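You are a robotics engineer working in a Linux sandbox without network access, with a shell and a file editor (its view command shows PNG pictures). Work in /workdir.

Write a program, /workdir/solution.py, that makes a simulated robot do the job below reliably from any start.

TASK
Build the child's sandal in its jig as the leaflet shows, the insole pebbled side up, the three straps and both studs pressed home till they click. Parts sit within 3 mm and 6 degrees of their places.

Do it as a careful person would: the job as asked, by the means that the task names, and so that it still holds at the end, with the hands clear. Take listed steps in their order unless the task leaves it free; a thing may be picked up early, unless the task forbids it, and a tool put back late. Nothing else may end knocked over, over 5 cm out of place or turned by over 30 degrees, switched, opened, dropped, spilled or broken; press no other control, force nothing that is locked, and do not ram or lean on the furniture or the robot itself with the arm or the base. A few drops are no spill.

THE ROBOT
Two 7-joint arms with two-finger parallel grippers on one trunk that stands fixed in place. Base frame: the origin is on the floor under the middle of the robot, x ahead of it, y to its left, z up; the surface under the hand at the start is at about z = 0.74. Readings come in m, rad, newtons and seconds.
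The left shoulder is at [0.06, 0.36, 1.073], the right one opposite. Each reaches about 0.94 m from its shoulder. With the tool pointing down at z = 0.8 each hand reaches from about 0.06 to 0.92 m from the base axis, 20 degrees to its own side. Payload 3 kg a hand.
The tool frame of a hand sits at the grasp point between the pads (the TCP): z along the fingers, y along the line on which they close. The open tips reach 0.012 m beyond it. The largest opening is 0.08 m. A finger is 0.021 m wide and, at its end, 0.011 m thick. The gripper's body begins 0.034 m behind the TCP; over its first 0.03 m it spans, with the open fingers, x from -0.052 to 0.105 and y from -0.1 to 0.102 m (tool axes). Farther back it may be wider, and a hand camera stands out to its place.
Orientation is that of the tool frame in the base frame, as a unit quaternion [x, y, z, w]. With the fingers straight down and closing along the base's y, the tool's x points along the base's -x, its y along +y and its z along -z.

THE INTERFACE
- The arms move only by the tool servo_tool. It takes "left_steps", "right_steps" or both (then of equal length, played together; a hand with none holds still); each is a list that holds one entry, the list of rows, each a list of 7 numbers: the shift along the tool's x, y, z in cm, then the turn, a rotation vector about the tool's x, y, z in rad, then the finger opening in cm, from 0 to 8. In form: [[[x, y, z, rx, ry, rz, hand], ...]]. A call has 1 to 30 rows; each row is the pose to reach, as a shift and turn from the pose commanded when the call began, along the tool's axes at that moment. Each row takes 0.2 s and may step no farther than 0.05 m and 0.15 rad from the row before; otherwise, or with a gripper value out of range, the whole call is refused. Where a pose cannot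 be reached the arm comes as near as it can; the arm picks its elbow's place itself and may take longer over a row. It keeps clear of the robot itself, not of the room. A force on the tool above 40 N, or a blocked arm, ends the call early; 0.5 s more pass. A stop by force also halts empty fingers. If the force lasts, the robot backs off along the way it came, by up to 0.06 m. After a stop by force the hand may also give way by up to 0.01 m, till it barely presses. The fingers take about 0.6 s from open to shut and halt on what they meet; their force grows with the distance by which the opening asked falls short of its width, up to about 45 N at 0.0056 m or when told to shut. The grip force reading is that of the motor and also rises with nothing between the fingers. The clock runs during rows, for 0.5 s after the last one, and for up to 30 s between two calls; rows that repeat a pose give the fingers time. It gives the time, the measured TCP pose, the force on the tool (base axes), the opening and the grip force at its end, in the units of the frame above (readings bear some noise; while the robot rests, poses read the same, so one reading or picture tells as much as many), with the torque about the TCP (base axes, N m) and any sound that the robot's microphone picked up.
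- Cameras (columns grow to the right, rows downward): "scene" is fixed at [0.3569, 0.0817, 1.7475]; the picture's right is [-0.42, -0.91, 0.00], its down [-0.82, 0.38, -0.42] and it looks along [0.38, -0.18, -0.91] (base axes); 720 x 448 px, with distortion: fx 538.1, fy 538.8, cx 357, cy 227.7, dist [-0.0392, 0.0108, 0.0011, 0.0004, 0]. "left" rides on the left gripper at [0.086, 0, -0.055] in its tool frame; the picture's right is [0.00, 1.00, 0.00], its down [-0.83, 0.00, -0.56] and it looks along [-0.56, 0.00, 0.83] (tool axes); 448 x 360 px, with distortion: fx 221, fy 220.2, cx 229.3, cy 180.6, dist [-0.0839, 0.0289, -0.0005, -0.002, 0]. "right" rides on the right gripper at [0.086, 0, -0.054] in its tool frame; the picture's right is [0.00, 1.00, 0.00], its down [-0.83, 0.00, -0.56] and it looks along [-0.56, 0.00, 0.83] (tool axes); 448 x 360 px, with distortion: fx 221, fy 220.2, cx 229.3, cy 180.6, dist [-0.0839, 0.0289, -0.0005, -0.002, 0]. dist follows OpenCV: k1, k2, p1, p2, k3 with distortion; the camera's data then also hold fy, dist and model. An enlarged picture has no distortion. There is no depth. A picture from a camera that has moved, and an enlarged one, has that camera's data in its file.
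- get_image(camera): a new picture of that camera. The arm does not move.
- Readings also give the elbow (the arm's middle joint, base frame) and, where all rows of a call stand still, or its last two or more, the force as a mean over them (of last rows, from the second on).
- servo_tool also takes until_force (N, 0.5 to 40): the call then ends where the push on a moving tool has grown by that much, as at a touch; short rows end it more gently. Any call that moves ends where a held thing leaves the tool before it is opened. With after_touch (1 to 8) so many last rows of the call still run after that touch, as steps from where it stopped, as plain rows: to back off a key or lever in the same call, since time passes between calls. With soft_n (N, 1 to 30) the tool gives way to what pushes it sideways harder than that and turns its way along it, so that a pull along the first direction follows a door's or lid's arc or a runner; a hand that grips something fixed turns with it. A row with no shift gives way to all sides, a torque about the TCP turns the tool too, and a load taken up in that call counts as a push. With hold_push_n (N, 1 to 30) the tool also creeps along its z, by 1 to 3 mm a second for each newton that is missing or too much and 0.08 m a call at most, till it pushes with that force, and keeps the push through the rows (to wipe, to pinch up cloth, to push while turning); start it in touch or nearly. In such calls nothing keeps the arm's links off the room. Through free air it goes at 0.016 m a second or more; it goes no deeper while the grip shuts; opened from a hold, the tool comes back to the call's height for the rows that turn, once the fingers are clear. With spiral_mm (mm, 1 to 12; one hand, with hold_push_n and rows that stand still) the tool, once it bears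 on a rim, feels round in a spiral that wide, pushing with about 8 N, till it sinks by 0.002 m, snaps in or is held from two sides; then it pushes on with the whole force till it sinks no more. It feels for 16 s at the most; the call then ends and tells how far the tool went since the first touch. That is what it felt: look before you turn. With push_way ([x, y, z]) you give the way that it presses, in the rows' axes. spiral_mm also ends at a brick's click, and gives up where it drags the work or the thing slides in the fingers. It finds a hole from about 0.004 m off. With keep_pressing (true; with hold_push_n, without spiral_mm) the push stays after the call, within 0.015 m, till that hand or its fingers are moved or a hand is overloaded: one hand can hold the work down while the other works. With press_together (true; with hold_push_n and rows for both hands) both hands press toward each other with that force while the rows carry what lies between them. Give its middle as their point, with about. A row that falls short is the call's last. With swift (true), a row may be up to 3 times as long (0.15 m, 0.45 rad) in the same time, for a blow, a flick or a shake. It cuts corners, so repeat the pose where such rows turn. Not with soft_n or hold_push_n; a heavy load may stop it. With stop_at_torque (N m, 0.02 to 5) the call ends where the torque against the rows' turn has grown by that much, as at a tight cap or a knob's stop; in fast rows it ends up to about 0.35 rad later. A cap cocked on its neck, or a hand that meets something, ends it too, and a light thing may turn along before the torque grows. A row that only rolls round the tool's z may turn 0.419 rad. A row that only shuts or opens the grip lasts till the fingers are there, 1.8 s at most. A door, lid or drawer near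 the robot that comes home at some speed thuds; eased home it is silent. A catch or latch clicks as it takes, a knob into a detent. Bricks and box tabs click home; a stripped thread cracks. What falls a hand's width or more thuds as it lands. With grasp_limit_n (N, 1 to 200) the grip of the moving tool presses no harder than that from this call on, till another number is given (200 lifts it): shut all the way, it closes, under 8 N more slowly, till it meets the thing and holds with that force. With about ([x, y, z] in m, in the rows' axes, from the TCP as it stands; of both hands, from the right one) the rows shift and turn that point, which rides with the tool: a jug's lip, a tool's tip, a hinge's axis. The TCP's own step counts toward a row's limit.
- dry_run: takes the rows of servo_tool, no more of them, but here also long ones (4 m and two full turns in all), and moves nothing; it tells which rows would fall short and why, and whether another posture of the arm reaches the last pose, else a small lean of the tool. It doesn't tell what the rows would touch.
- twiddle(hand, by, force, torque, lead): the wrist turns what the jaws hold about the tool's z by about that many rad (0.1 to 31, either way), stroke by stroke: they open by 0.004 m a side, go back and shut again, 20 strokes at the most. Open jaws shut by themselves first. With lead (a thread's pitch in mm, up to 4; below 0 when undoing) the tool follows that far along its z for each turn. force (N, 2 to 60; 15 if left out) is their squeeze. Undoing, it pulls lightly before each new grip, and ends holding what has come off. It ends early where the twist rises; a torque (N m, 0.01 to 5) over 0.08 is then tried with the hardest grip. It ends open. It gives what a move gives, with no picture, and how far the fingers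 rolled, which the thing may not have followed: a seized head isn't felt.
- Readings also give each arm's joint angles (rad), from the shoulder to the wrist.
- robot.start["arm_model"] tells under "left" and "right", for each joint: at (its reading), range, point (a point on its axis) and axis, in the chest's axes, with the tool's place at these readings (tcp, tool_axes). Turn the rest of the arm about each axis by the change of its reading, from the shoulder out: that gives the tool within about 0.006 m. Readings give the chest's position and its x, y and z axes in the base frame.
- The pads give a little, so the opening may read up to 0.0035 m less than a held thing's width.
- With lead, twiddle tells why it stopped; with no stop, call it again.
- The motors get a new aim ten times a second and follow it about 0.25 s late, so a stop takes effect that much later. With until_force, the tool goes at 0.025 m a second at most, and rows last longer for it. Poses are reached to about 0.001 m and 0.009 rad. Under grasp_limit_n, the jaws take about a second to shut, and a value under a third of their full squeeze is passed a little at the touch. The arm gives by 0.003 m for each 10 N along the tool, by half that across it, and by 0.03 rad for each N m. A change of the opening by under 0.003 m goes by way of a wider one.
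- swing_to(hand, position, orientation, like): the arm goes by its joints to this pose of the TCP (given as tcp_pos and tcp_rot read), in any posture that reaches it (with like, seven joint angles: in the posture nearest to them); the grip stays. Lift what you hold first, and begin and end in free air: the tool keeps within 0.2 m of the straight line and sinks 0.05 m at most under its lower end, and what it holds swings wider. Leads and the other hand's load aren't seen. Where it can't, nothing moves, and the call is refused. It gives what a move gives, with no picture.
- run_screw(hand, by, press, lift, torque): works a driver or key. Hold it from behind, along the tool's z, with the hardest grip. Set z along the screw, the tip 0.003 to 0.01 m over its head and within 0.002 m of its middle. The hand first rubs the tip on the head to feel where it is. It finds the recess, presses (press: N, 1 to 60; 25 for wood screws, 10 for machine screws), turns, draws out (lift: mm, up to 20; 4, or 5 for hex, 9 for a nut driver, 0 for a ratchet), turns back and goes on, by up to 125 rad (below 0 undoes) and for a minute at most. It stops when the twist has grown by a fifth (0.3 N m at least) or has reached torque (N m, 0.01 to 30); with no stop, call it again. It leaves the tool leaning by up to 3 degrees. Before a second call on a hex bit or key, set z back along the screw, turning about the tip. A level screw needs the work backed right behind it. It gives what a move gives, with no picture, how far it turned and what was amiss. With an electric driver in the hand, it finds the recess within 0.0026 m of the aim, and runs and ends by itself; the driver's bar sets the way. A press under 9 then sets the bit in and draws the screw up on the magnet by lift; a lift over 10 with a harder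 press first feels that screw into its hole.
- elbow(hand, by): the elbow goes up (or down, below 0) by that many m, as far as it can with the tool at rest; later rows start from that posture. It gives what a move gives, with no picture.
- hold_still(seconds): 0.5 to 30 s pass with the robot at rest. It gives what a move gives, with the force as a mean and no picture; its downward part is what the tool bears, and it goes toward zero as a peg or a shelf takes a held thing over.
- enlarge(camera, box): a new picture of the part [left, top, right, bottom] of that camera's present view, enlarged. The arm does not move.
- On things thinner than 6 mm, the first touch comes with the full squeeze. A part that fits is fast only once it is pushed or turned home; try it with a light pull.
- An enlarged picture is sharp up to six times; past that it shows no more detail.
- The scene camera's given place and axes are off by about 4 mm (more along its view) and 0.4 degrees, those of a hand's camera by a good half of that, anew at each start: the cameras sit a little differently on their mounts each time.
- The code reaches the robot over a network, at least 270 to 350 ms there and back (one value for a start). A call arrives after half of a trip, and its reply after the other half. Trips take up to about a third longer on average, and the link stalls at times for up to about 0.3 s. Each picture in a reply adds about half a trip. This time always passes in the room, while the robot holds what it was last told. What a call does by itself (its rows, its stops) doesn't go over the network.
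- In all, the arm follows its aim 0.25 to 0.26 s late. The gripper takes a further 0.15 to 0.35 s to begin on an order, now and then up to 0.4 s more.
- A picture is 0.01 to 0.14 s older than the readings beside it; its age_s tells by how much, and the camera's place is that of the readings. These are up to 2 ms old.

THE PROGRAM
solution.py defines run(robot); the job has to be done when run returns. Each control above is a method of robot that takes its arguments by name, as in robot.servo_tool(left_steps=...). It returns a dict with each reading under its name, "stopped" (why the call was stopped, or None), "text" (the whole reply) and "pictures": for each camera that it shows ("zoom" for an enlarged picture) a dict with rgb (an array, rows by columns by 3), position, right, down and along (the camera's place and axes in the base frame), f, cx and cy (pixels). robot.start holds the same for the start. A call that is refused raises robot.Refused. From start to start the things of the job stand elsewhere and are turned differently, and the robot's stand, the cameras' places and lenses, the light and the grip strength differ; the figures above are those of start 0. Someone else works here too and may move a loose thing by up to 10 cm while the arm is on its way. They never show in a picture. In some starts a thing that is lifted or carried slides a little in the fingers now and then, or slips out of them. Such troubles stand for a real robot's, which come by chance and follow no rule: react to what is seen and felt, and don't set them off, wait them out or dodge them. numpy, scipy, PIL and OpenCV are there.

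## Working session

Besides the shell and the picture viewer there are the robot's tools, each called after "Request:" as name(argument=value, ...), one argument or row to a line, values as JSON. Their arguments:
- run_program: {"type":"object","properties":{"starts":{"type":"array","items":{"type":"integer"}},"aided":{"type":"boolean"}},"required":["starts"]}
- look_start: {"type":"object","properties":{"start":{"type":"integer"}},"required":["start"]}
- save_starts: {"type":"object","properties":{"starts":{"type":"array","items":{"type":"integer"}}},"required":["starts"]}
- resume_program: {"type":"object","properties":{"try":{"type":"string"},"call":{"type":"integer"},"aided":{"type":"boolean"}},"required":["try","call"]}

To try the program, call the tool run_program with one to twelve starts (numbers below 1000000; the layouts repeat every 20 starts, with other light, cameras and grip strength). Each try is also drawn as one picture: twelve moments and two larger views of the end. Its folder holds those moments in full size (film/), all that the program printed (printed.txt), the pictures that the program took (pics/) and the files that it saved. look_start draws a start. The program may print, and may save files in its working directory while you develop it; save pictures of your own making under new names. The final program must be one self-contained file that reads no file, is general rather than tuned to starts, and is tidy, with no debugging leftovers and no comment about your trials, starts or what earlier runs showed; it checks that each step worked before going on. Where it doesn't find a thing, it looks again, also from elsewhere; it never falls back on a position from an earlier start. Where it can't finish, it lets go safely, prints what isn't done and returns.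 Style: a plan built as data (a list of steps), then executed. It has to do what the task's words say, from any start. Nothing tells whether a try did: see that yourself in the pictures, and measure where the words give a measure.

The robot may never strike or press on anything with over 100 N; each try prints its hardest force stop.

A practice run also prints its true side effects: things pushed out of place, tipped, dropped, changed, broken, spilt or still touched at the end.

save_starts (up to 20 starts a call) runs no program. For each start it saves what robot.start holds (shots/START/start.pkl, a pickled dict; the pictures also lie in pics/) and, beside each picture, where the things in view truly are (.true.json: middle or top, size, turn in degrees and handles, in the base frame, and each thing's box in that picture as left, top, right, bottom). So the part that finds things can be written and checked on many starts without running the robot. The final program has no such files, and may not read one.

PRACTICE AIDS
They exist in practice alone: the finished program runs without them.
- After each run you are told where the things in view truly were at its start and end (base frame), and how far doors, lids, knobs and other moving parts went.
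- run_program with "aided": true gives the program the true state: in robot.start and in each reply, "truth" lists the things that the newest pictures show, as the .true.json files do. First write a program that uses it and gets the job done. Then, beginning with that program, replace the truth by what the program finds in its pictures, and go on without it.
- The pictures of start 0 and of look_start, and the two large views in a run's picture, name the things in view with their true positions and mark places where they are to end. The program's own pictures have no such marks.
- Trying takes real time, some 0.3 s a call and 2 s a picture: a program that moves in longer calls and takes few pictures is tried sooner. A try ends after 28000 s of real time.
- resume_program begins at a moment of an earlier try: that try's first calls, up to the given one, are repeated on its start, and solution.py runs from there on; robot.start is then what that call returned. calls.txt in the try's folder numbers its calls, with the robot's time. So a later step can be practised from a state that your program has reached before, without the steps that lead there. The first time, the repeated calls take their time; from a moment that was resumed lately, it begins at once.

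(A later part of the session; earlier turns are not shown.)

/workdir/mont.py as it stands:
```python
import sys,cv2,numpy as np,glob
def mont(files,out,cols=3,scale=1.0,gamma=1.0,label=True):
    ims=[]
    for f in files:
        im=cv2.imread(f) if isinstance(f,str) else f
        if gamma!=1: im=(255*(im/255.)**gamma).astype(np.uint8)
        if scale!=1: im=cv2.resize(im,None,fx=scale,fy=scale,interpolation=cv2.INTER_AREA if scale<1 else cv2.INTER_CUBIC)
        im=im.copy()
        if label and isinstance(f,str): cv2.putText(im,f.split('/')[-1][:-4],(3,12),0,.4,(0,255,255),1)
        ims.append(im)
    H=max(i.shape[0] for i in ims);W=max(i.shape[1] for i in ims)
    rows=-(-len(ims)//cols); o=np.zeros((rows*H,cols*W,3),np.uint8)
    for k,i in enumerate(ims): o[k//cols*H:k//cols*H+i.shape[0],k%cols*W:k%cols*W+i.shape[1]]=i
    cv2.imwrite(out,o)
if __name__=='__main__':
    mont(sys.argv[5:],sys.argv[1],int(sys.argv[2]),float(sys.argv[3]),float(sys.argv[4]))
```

Request:
run_program(
  starts=[72,74,75,76,77,78,79,80,81,82],
  aided=false,
)

```text
start 72: the program ran to its end; ended at 771 s after 449 calls; force stops 0; side effects: none; picture: runs/035_start72/film.png
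truly, at the start (base frame, m): sandal jig middle [0.615, -0.035, 0.751], turned -90.0 degrees; sandal sole middle [0.654, 0.123, 0.769], turned -92.0 degrees; heel ring middle [0.506, -0.342, 0.76], turned -90.0 degrees; heel core middle [0.496, -0.282, 0.76], turned -90.0 degrees; shank middle [0.586, -0.342, 0.76], turned -90.0 degrees; ball cushion middle [0.663, -0.338, 0.76], turned -90.0 degrees; sandal insole middle [0.657, 0.248, 0.762], turned -92.0 degrees; toe strap middle [0.651, -0.225, 0.774], turned -66.0 degrees; instep strap middle [0.733, -0.419, 0.774], turned -176.0 degrees; heel strap middle [0.502, -0.426, 0.752], turned 112.0 degrees; pink stud middle [0.58, -0.216, 0.754], turned 101.0 degrees; yellow stud middle [0.767, -0.323, 0.752], turned -175.0 degrees; sole board middle [0.655, 0.184, 0.749], turned -92.0 degrees; strap board middle [0.611, -0.252, 0.766], turned -90.0 degrees; sandal leaflet middle [0.924, -0.037, 0.873], turned -95.0 degrees
truly, at the end (base frame, m): sandal jig middle [0.615, -0.035, 0.751], turned -90.0 degrees; sandal sole middle [0.615, -0.036, 0.763], turned -90.0 degrees; ball cushion middle [0.66, -0.036, 0.764], turned -90.0 degrees; sandal insole middle [0.615, -0.036, 0.772], turned -89.0 degrees; toe strap middle [0.669, -0.036, 0.788], turned -90.0 degrees; instep strap middle [0.629, -0.034, 0.796], turned -89.0 degrees; heel strap middle [0.536, -0.035, 0.791], turned -90.0 degrees; pink stud middle [0.669, -0.036, 0.814], turned 99.0 degrees; yellow stud middle [0.629, -0.034, 0.83], turned -100.0 degrees; green-banded insole pair middle [0.588, 0.57, 0.749], turned 178.0 degrees; yellow duster middle [0.601, -0.624, 0.754]; orange-banded insole pair middle [0.682, 0.57, 0.749], turned -178.0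 degrees; sample label middle [0.783, 0.555, 0.815], turned -90.0 degrees
truly, parts that move: sample box right inner wall turns from 90 (shut) to 0 (open) degrees: 0 at the start, 0 to 0 on the way, 0 at the end
The sandal is built.

start 74: the program ran to its end; ended at 946 s after 522 calls; force stops 0; side effects: none; picture: runs/035_start74/film.png
truly, at the start (base frame, m): sandal jig middle [0.615, 0.015, 0.751], turned -90.0 degrees; sandal sole middle [0.552, 0.171, 0.766], turned 103.0 degrees; heel ring middle [0.51, -0.295, 0.76], turned -90.0 degrees; heel core middle [0.5, -0.235, 0.76], turned -90.0 degrees; shank middle [0.59, -0.295, 0.76], turned -90.0 degrees; ball cushion middle [0.667, -0.29, 0.76], turned -90.0 degrees; sandal insole middle [0.629, 0.3, 0.762], turned -86.0 degrees; toe strap middle [0.591, -0.087, 0.774], turned 9.0 degrees; instep strap middle [0.793, -0.36, 0.774], turned 154.0 degrees; heel strap middle [0.489, -0.103, 0.757], turned 148.0 degrees; pink stud middle [0.613, -0.21, 0.754], turned 157.0 degrees; yellow stud middle [0.552, -0.355, 0.746], turned -69.0 degrees; sole board middle [0.634, 0.236, 0.749], turned -86.0 degrees; strap board middle [0.615, -0.205, 0.766], turned -90.0 degrees; sample label middle [0.783, 0.605, 0.815], turned -90.0 degrees; green-banded insole pair middle [0.588, 0.62, 0.749], turned 178.0 degrees
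truly, at the end (base frame, m): sandal jig middle [0.615, 0.015, 0.751], turned -90.0 degrees; sandal sole middle [0.615, 0.014, 0.763], turned -90.0 degrees; sandal insole middle [0.616, 0.014, 0.772], turned -90.0 degrees; toe strap middle [0.669, 0.014, 0.788], turned -90.0 degrees; instep strap middle [0.629, 0.017, 0.796], turned 90.0 degrees; heel strap middle [0.536, 0.015, 0.791], turned -90.0 degrees; pink stud middle [0.669, 0.014, 0.814], turned 160.0 degrees; yellow stud middle [0.629, 0.017, 0.83], turned -155.0 degrees; yellow-banded insole pair middle [0.494, 0.62, 0.749], turned -177.0 degrees; yellow duster middle [0.601, -0.574, 0.754]; green-banded insole pair middle [0.588, 0.62, 0.749], turned 178.0 degrees; orange-banded insole pair middle [0.682, 0.62, 0.749], turned -178.0 degrees; sample box right inner wall middle [0.589, 0.803, 0.741], turned to 0.0 degrees (shut 90.0, open 0.0); sample box right wall top middle [0.589, 0.842, 0.741], turned to 0.0 degrees (shut 90.0, open 0.0); sample label middle [0.783, 0.605, 0.815], turned -90.0 degrees; sample box right front ear middle [0.498, 0.897, 0.741], turned to -0.0 degrees (shut 90.0, open 0.0)
truly, parts that move: sample box right inner wall turns from 90 (shut) to 0 (open) degrees: 0 at the start, 0 to 0 on the way, 0 at the end; sample box right wall top turns from 90 (shut) to 0 (open) degrees: 0 at the start, 0 to 0 on the way, 0 at the end; sample box right front ear turns from 90 (shut) to 0 (open) degrees: -0 at the start, -0 to -0 on the way, -0 at the end
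instep strap: the right hand was stopped (stopped (right hand): the held thing left the tool; the commanded pose is now the measured one); looking again.
yellow stud: the fingers did not close on the yellow stud; looking again.
The sandal is built.

start 75: the program ran to its end; ended at 780 s after 443 calls; force stops 0; side effects: none; picture: runs/035_start75/film.png
truly, at the start (base frame, m): sandal jig middle [0.665, 0.015, 0.751], turned -90.0 degrees; sandal sole middle [0.645, 0.182, 0.769], turned -86.0 degrees; heel ring middle [0.574, -0.287, 0.76], turned -91.0 degrees; heel core middle [0.565, -0.227, 0.76], turned -91.0 degrees; shank middle [0.654, -0.288, 0.76], turned -91.0 degrees; ball cushion middle [0.731, -0.285, 0.76], turned -91.0 degrees; sandal insole middle [0.635, 0.307, 0.762], turned -86.0 degrees; toe strap middle [0.852, -0.223, 0.77], turned -177.0 degrees; instep strap middle [0.595, -0.378, 0.774], turned 140.0 degrees; heel strap middle [0.874, -0.294, 0.752], turned -119.0 degrees; pink stud middle [0.714, -0.223, 0.754], turned 35.0 degrees; yellow stud middle [0.641, -0.138, 0.754], turned 84.0 degrees; sole board middle [0.64, 0.243, 0.749], turned -86.0 degrees; strap board middle [0.68, -0.199, 0.766], turned -91.0 degrees; yellow duster middle [0.65, -0.574, 0.754]
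truly, at the end (base frame, m): sandal jig middle [0.665, 0.015, 0.751], turned -90.0 degrees; sandal sole middle [0.664, 0.014, 0.763], turned -90.0 degrees; sandal insole middle [0.664, 0.014, 0.772], turned -90.0 degrees; toe strap middle [0.718, 0.014, 0.788], turned -90.0 degrees; instep strap middle [0.679, 0.016, 0.796], turned 90.0 degrees; heel strap middle [0.585, 0.016, 0.791], turned -90.0 degrees; pink stud middle [0.718, 0.014, 0.814], turned -41.0 degrees; yellow stud middle [0.679, 0.016, 0.83], turned 127.0 degrees; yellow-banded insole pair middle [0.544, 0.619, 0.749], turned -177.0 degrees; yellow duster middle [0.65, -0.574, 0.754]; green-banded insole pair middle [0.638, 0.62, 0.749], turned 178.0 degrees; orange-banded insole pair middle [0.732, 0.619, 0.749], turned -178.0 degrees
The sandal is built.

start 76: the program ran to its end; ended at 872 s after 473 calls; force stops 0; side effects: none; picture: runs/035_start76/film.png
truly, at the start (base frame, m): sandal jig middle [0.715, 0.065, 0.751], turned -90.0 degrees; sandal sole middle [0.721, 0.234, 0.769], turned -88.0 degrees; heel ring middle [0.61, -0.245, 0.76], turned -90.0 degrees; heel core middle [0.6, -0.185, 0.76], turned -90.0 degrees; shank middle [0.69, -0.245, 0.76], turned -90.0 degrees; ball cushion middle [0.767, -0.24, 0.76], turned -90.0 degrees; sandal insole middle [0.716, 0.359, 0.762], turned -88.0 degrees; toe strap middle [0.587, -0.101, 0.774], turned 119.0 degrees; instep strap middle [0.742, -0.054, 0.782], turned -150.0 degrees; heel strap middle [0.67, -0.187, 0.76], turned -72.0 degrees; pink stud middle [0.9, -0.226, 0.746], turned 134.0 degrees; yellow stud middle [0.86, -0.302, 0.746], turned -137.0 degrees; strap board middle [0.715, -0.155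, 0.766], turned -90.0 degrees; sole board middle [0.718, 0.294, 0.749], turned -88.0 degrees; yellow duster middle [0.7, -0.524, 0.754]
truly, at the end (base frame, m): sandal jig middle [0.715, 0.065, 0.751], turned -90.0 degrees; sandal sole middle [0.715, 0.064, 0.763], turned -90.0 degrees; ball cushion middle [0.761, 0.063, 0.764], turned -90.0 degrees; sandal insole middle [0.716, 0.064, 0.772], turned -90.0 degrees; toe strap middle [0.769, 0.064, 0.788], turned 90.0 degrees; instep strap middle [0.729, 0.066, 0.796], turned -90.0 degrees; heel strap middle [0.636, 0.065, 0.791], turned -90.0 degrees; pink stud middle [0.769, 0.064, 0.814], turned 131.0 degrees; yellow stud middle [0.729, 0.066, 0.83], turned -87.0 degrees; yellow-banded insole pair middle [0.594, 0.669, 0.749], turned -177.0 degrees; yellow duster middle [0.7, -0.524, 0.754]; green-banded insole pair middle [0.688, 0.67, 0.749], turned 178.0 degrees
instep strap: the instep strap has moved; looking again.
The sandal is built.

start 77: the program ran to its end; ended at 857 s after 492 calls; force stops 0; side effects: none; picture: runs/035_start77/film.png
truly, at the start (base frame, m): sandal jig middle [0.715, 0.015, 0.751], turned -90.0 degrees; sandal sole middle [0.739, 0.177, 0.769], turned -86.0 degrees; heel ring middle [0.604, -0.295, 0.76], turned -89.0 degrees; heel core middle [0.593, -0.235, 0.76], turned -89.0 degrees; shank middle [0.684, -0.293, 0.76], turned -89.0 degrees; ball cushion middle [0.761, -0.286, 0.76], turned -89.0 degrees; sandal insole middle [0.73, 0.302, 0.762], turned -86.0 degrees; toe strap middle [0.93, -0.244, 0.766], turned 29.0 degrees; instep strap middle [0.73, -0.093, 0.782], turned 11.0 degrees; heel strap middle [0.627, -0.154, 0.779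], turned -89.0 degrees; pink stud middle [0.778, -0.137, 0.754], turned -77.0 degrees; yellow stud middle [0.88, -0.339, 0.746], turned 2.0 degrees; strap board middle [0.707, -0.203, 0.766], turned -89.0 degrees; sole board middle [0.735, 0.238, 0.749], turned -86.0 degrees
truly, at the end (base frame, m): sandal jig middle [0.715, 0.015, 0.751], turned -90.0 degrees; sandal sole middle [0.714, 0.015, 0.763], turned -90.0 degrees; heel core middle [0.646, 0.015, 0.764], turned -103.0 degrees; shank middle [0.698, 0.02, 0.764], turned -89.0 degrees; ball cushion middle [0.76, 0.016, 0.764], turned -90.0 degrees; sandal insole middle [0.713, 0.015, 0.772], turned -90.0 degrees; toe strap middle [0.768, 0.016, 0.788], turned 90.0 degrees; instep strap middle [0.728, 0.018, 0.796], turned 90.0 degrees; heel strap middle [0.635, 0.016, 0.791], turned -90.0 degrees; pink stud middle [0.768, 0.016, 0.814], turned 140.0 degrees; yellow stud middle [0.728, 0.018, 0.83], turned 6.0 degrees; yellow-banded insole pair middle [0.594, 0.62, 0.749], turned -177.0 degrees; green-banded insole pair middle [0.688, 0.62, 0.749], turned 178.0 degrees; yellow duster middle [0.701, -0.574, 0.754]
pink stud: the pink stud has moved; looking again.
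pink stud: the pink stud has moved; looking again.
pink stud: the pink stud has moved; looking again.
The sandal is built.

start 78: the program ran to its end; ended at 861 s after 471 calls; force stops 0; side effects: none; picture: runs/035_start78/film.png
truly, at the start (base frame, m): sandal jig middle [0.765, -0.035, 0.751], turned -90.0 degrees; sandal sole middle [0.75, 0.117, 0.769], turned -90.0 degrees; heel ring middle [0.658, -0.34, 0.76], turned -93.0 degrees; heel core middle [0.651, -0.279, 0.76], turned -93.0 degrees; shank middle [0.738, -0.343, 0.76], turned -93.0 degrees; ball cushion middle [0.815, -0.342, 0.76], turned -93.0 degrees; sandal insole middle [0.751, 0.243, 0.762], turned -90.0 degrees; toe strap middle [0.865, -0.193, 0.774], turned -98.0 degrees; instep strap middle [0.78, -0.241, 0.782], turned 161.0 degrees; heel strap middle [0.768, -0.153, 0.763], turned 92.0 degrees; pink stud middle [0.85, -0.42, 0.746], turned -114.0 degrees; yellow stud middle [0.748, -0.391, 0.746], turned 143.0 degrees; sole board middle [0.75, 0.178, 0.749], turned -90.0 degrees; strap board middle [0.767, -0.255, 0.766], turned -93.0 degrees; yellow duster middle [0.751, -0.624, 0.754]
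truly, at the end (base frame, m): sandal jig middle [0.765, -0.035, 0.751], turned -90.0 degrees; sandal sole middle [0.765, -0.035, 0.763], turned -90.0 degrees; ball cushion middle [0.811, -0.035, 0.764], turned -90.0 degrees; sandal insole middle [0.765, -0.035, 0.772], turned -90.0 degrees; toe strap middle [0.819, -0.035, 0.788], turned -90.0 degrees; instep strap middle [0.779, -0.033, 0.796], turned 90.0 degrees; heel strap middle [0.686, -0.034, 0.791], turned -90.0 degrees; pink stud middle [0.819, -0.035, 0.814], turned -33.0 degrees; yellow stud middle [0.779, -0.033, 0.83], turned -110.0 degrees; yellow-banded insole pair middle [0.644, 0.57, 0.749], turned -177.0 degrees; green-banded insole pair middle [0.738, 0.57, 0.749], turned 178.0 degrees
The sandal is built.

start 79: the program ran to its end; ended at 938 s after 537 calls; force stops 0; side effects: none; picture: runs/035_start79/film.png
truly, at the start (base frame, m): sandal jig middle [0.665, 0.015, 0.751], turned -90.0 degrees; sandal sole middle [0.657, 0.171, 0.769], turned 106.0 degrees; heel ring middle [0.56, -0.295, 0.76], turned -90.0 degrees; heel core middle [0.55, -0.235, 0.76], turned -90.0 degrees; shank middle [0.64, -0.295, 0.76], turned -90.0 degrees; ball cushion middle [0.717, -0.29, 0.76], turned -90.0 degrees; sandal insole middle [0.687, 0.301, 0.762], turned -90.0 degrees; toe strap middle [0.781, -0.186, 0.774], turned 56.0 degrees; instep strap middle [0.672, -0.371, 0.774], turned -100.0 degrees; heel strap middle [0.54, -0.12, 0.771], turned 41.0 degrees; pink stud middle [0.508, -0.206, 0.751], turned 90.0 degrees; yellow stud middle [0.759, -0.067, 0.751], turned -20.0 degrees; sole board middle [0.688, 0.237, 0.749], turned -90.0 degrees; strap board middle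 [0.665, -0.205, 0.766], turned -90.0 degrees; yellow-banded insole pair middle [0.544, 0.62, 0.749], turned -177.0 degrees; green-banded insole pair middle [0.638, 0.62, 0.749], turned 178.0 degrees
truly, at the end (base frame, m): sandal jig middle [0.665, 0.015, 0.751], turned -90.0 degrees; sandal sole middle [0.664, 0.014, 0.763], turned -90.0 degrees; sandal insole middle [0.664, 0.014, 0.772], turned -90.0 degrees; toe strap middle [0.718, 0.014, 0.788], turned 90.0 degrees; instep strap middle [0.678, 0.016, 0.796], turned -90.0 degrees; heel strap middle [0.585, 0.015, 0.791], turned -90.0 degrees; pink stud middle [0.718, 0.014, 0.814], turned -54.0 degrees; yellow stud middle [0.678, 0.016, 0.83], turned -9.0 degrees; yellow-banded insole pair middle [0.544, 0.62, 0.749], turned -177.0 degrees; green-banded insole pair middle [0.638, 0.62, 0.749], turned 178.0 degrees; yellow duster middle [0.651, -0.574, 0.754]; orange-banded insole pair middle [0.732, 0.62, 0.749], turned -178.0 degrees; sample box right inner wall middle [0.639, 0.803, 0.741], turned to 0.0 degrees (shut 90.0, open 0.0)
truly, parts that move: sample box right inner wall turns from 90 (shut) to 0 (open) degrees: 0 at the start, 0 to 0 on the way, 0 at the end
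The sandal is built.

start 80: the program ran to its end; ended at 905 s after 468 calls; force stops 0; side effects: none; picture: runs/035_start80/film.png
truly, at the start (base frame, m): sandal jig middle [0.765, 0.015, 0.751], turned -90.0 degrees; sandal sole middle [0.703, 0.195, 0.769], turned -76.0 degrees; heel ring middle [0.66, -0.295, 0.76], turned -90.0 degrees; heel core middle [0.65, -0.235, 0.76], turned -90.0 degrees; shank middle [0.74, -0.295, 0.76], turned -90.0 degrees; ball cushion middle [0.817, -0.29, 0.76], turned -90.0 degrees; sandal insole middle [0.761, 0.314, 0.762], turned -85.0 degrees; toe strap middle [0.692, -0.181, 0.774], turned -99.0 degrees; instep strap middle [0.883, -0.276, 0.782], turned 115.0 degrees; heel strap middle [0.637, -0.368, 0.752], turned -105.0 degrees; pink stud middle [0.937, -0.291, 0.746], turned -13.0 degrees; yellow stud middle [0.74, -0.135, 0.754], turned 86.0 degrees; strap board middle [0.765, -0.205, 0.766], turned -90.0 degrees; sole board middle [0.766, 0.25, 0.749], turned -85.0 degrees; yellow duster middle [0.751, -0.574, 0.754]
truly, at the end (base frame, m): sandal jig middle [0.765, 0.015, 0.751], turned -90.0 degrees; sandal sole middle [0.764, 0.014, 0.763], turned -90.0 degrees; heel core middle [0.696, 0.014, 0.764], turned -80.0 degrees; shank middle [0.749, 0.019, 0.764], turned -91.0 degrees; ball cushion middle [0.81, 0.013, 0.764], turned -90.0 degrees; sandal insole middle [0.765, 0.014, 0.772], turned -90.0 degrees; toe strap middle [0.818, 0.014, 0.788], turned -90.0 degrees; instep strap middle [0.778, 0.016, 0.796], turned 90.0 degrees; heel strap middle [0.685, 0.016, 0.791], turned -91.0 degrees; pink stud middle [0.818, 0.014, 0.814], turned -19.0 degrees; yellow stud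 middle [0.778, 0.016, 0.83], turned 138.0 degrees; yellow-banded insole pair middle [0.644, 0.62, 0.749], turned -177.0 degrees; green-banded insole pair middle [0.738, 0.62, 0.749], turned 178.0 degrees; yellow duster middle [0.751, -0.574, 0.754]
The sandal is built.

start 81: the program ran to its end; ended at 812 s after 462 calls; force stops 0; side effects: none; picture: runs/035_start81/film.png
truly, at the start (base frame, m): sandal jig middle [0.665, -0.035, 0.751], turned -90.0 degrees; sandal sole middle [0.654, 0.162, 0.769], turned 83.0 degrees; heel ring middle [0.56, -0.345, 0.76], turned -90.0 degrees; heel core middle [0.55, -0.285, 0.76], turned -90.0 degrees; shank middle [0.64, -0.345, 0.76], turned -90.0 degrees; ball cushion middle [0.717, -0.34, 0.76], turned -90.0 degrees; sandal insole middle [0.69, 0.261, 0.762], turned -96.0 degrees; toe strap middle [0.64, -0.271, 0.774], turned -9.0 degrees; instep strap middle [0.626, -0.166, 0.782], turned 51.0 degrees; heel strap middle [0.641, -0.435, 0.752], turned 4.0 degrees; pink stud middle [0.525, -0.181, 0.754], turned -95.0 degrees; yellow stud middle [0.882, -0.323, 0.746], turned 118.0 degrees; sole board middle [0.683, 0.197, 0.749], turned -96.0 degrees; strap board middle [0.665, -0.255, 0.766], turned -90.0 degrees
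truly, at the end (base frame, m): sandal jig middle [0.665, -0.035, 0.751], turned -90.0 degrees; sandal sole middle [0.664, -0.036, 0.763], turned -90.0 degrees; sandal insole middle [0.664, -0.036, 0.772], turned -90.0 degrees; toe strap middle [0.718, -0.036, 0.788], turned -90.0 degrees; instep strap middle [0.678, -0.034, 0.796], turned 90.0 degrees; heel strap middle [0.585, -0.035, 0.791], turned -90.0 degrees; pink stud middle [0.718, -0.036, 0.814], turned -78.0 degrees; yellow stud middle [0.678, -0.034, 0.83], turned 127.0 degrees; yellow-banded insole pair middle [0.544, 0.569, 0.749], turned -177.0 degrees; green-banded insole pair middle [0.638, 0.57, 0.749], turned 178.0 degrees; yellow duster middle [0.65, -0.624, 0.754]; sample box right inner wall middle [0.64, 0.753, 0.741], turned to 0.0 degrees (shut 90.0, open 0.0); sample box right front ear middle [0.548, 0.847, 0.741], turned to -0.0 degrees (shut 90.0, open 0.0); orange-banded insole pair middle [0.732, 0.569, 0.749], turned -178.0 degrees; sample box right wall top middle [0.64, 0.792, 0.741], turned to 0.0 degrees (shut 90.0, open 0.0)
truly, parts that move: sample box right inner wall turns from 90 (shut) to 0 (open) degrees: 0 at the start, 0 to 0 on the way, 0 at the end; sample box right front ear turns from 90 (shut) to 0 (open) degrees: -0 at the start, -0 to -0 on the way, -0 at the end; sample box right wall top turns from 90 (shut) to 0 (open) degrees: 0 at the start, 0 to 0 on the way, 0 at the end
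heel strap: the right hand was stopped (stopped in row 3 (right hand): the held thing left the tool; the commanded pose is now the measured one); looking again.
The sandal is built.

start 82: the program ran to its end; ended at 1197 s after 646 calls; force stops 0; side effects: none; picture: runs/035_start82/film.png
truly, at the start (base frame, m): sandal jig middle [0.665, 0.015, 0.751], turned -90.0 degrees; sandal sole middle [0.702, 0.18, 0.769], turned -86.0 degrees; heel ring middle [0.56, -0.295, 0.76], turned -90.0 degrees; heel core middle [0.55, -0.235, 0.76], turned -90.0 degrees; shank middle [0.64, -0.295, 0.76], turned -90.0 degrees; ball cushion middle [0.717, -0.29, 0.76], turned -90.0 degrees; sandal insole middle [0.693, 0.304, 0.762], turned -86.0 degrees; toe strap middle [0.492, -0.248, 0.766], turned -93.0 degrees; instep strap middle [0.629, -0.388, 0.774], turned -15.0 degrees; heel strap middle [0.586, -0.155, 0.779], turned -90.0 degrees; pink stud middle [0.707, -0.228, 0.754], turned -151.0 degrees; yellow stud middle [0.788, -0.362, 0.746], turned 105.0 degrees; strap board middle [0.665, -0.205, 0.766], turned -90.0 degrees; sole board middle [0.698, 0.24, 0.749], turned -86.0 degrees
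truly, at the end (base frame, m): sandal jig middle [0.665, 0.015, 0.751], turned -90.0 degrees; sandal sole middle [0.664, 0.014, 0.763], turned -90.0 degrees; sandal insole middle [0.664, 0.014, 0.772], turned -90.0 degrees; toe strap middle [0.718, 0.014, 0.788], turned -90.0 degrees; instep strap middle [0.678, 0.017, 0.796], turned -90.0 degrees; heel strap middle [0.585, 0.016, 0.791], turned -90.0 degrees; pink stud middle [0.718, 0.014, 0.814], turned -96.0 degrees; yellow stud middle [0.678, 0.017, 0.83], turned 160.0 degrees; yellow-banded insole pair middle [0.544, 0.62, 0.749], turned -177.0 degrees; yellow duster middle [0.651, -0.574, 0.754]; green-banded insole pair middle [0.638, 0.62, 0.749], turned 178.0 degrees; orange-banded insole pair middle [0.732, 0.62, 0.749], turned -178.0 degrees; sample box right inner wall middle [0.639, 0.803, 0.741], turned to 0.0 degrees (shut 90.0, open 0.0)
truly, parts that move: sample box right inner wall turns from 90 (shut) to 0 (open) degrees: 0 at the start, 0 to 0 on the way, 0 at the end
sole: the left hand was stopped (stopped in row 1 (left hand): the held thing left the tool; the commanded pose is now the measured one); looking again.
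Starting the step over, because the sole would not go in.
The sandal is built.
```

```bash
cd /workdir; export OMP_NUM_THREADS=1 OPENBLAS_NUM_THREADS=1; python3 dev/chk.py 035; cat dev/calls.py; ls runs/035_start82; head -c 1500 runs/035_start82/calls.txt
```

```text
035_start72 [(246, 340, np.float64(0.231)), (248, 342, np.float64(0.231)), (493, 340, np.float64(0.232)), (495, 340, np.float64(0.231))]
035_start74 [(251, 340, np.float64(0.232)), (253, 340, np.float64(0.231)), (569, 340, np.float64(0.23)), (571, 340, np.float64(0.231))]
035_start75 [(249, 340, np.float64(0.232)), (251, 340, np.float64(0.231)), (489, 339, np.float64(0.23)), (491, 339, np.float64(0.23))]
035_start76 [(255, 338, np.float64(0.23)), (257, 340, np.float64(0.231)), (520, 340, np.float64(0.231)), (522, 340, np.float64(0.231))]
035_start77 [(245, 340, np.float64(0.232)), (247, 340, np.float64(0.231)), (540, 340, np.float64(0.232)), (542, 342, np.float64(0.232))]
035_start78 [(246, 344, np.float64(0.232)), (248, 340, np.float64(0.231)), (517, 340, np.float64(0.231)), (520, 339, np.float64(0.231))]
035_start79 [(327, 340, np.float64(0.231)), (329, 340, np.float64(0.231)), (586, 342, np.float64(0.232)), (589, 340, np.float64(0.232))]
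035_start80 [(276, 340, np.float64(0.231)), (278, 340, np.float64(0.231)), (513, 340, np.float64(0.231)), (515, 340, np.float64(0.231))]
035_start81 [(245, 340, np.float64(0.231)), (247, 339, np.float64(0.231)), (506, 340, np.float64(0.231)), (509, 340, np.float64(0.231))]
035_start82 []
from rp import *
from scipy.spatial.transform import Rotation as Ro
R=records(sys.argv[1]);np.set_printoptions(precision=1,suppress=True,linewidth=200)
for k in range(int(sys.argv[2]),min(len(R),int(sys.argv[3])+1)):
    n,a,r=R[k]
    if isinstance(r,str): print(k,n,'REFUSED',r);continue
    if n=='servo_tool':
        h='left' if 'left_steps' in a else 'right';rows=np.array(a[h+'_steps'][0])
        print(k,f"{r['clock']:.0f}",h[0],len(rows),np.r_[rows[-1,:3]*10,np.degrees(rows[-1,3:6]),rows[-1,6]*10],'->',1000*np.array(r[h+'_tcp_pos']),np.array(r[h+'_ft_force']),round(1000*r[h+'_opening'],1),*[f'{x}={v}' for x,v in a.items() if 'steps' not in x],(r['stopped'] or '')[:18])
    else: print(k,n,a if n!='enlarge' else a['box'])
calls.txt
film
film.png
pics
printed.txt
solution.py
1 1.8 s swing_to
2 2.2 s enlarge
3 3.8 s swing_to
4 4.2 s enlarge
5 10.1 s swing_to
6 12.1 s swing_to
7 12.5 s enlarge
8 13.1 s enlarge
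9 16.4 s swing_to
10 16.8 s enlarge
11 17.4 s enlarge
12 22.5 s swing_to
13 22.8 s enlarge
14 23.5 s enlarge
15 26.5 s swing_to
16 26.9 s enlarge
17 27.6 s enlarge
18 30.3 s swing_to
19 30.7 s enlarge
20 31.2 s enlarge
21 37.1 s swing_to
22 40.1 s swing_to
23 40.5 s enlarge
24 41.1 s enlarge
25 44.6 s swing_to
26 45.0 s enlarge
27 45.5 s enlarge
28 48.5 s swing_to
29 48.9 s enlarge
30 49.5 s enlarge
31 55.1 s swing_to
32 55.5 s enlarge
33 56.1 s enlarge
34 59.9 s swing_to
35 60.3 s enlarge
36 60.8 s enlarge
37 65.6 s swing_to
38 66.0 s enlarge
39 69.8 s swing_to
40 70.1 s enlarge
41 72.5 s swing_to
42 72.9 s enlarge
43 76.5 s swing_to
44 76.9 s enlarge
45 78.8 s swing_to
46 79.2 s enlarge
47 82.8 s swing_to
48 83.2 s enlarge
49 85.7 s swing_to
50 86.0 s enlarge
51 90.0 s swing_to
52 92.2 s swing_to
53 92.6 s enlarge
54 103.3 s swing_to
55 103.6 s enlarge
56 107.0 s swing_to
57 107.4 s enlarge
58 112.9 s swing_to
59 114.7 s servo_tool
60 115.1 s enlarge
61 118.7 s servo_tool
62 121.2 s servo_tool
63 123.3 s servo_tool
64 125.0 s servo_tool
65 126.1 s servo_tool
66 128.3 s swing_to
67 129.7 s hold_still
68 130.1 s enlarge
69 132.6 s servo_tool
70 132.9 s enlarge
71 135.3 s servo_tool
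72 136.7 s servo_tool
73 138.0 s servo_tool
74 139.3 s servo_tool
75 140.7 s servo_tool
76 142.0 s servo_tool
77 143.7 s servo_tool
78 145.1 s servo_tool
79 146.3 
```

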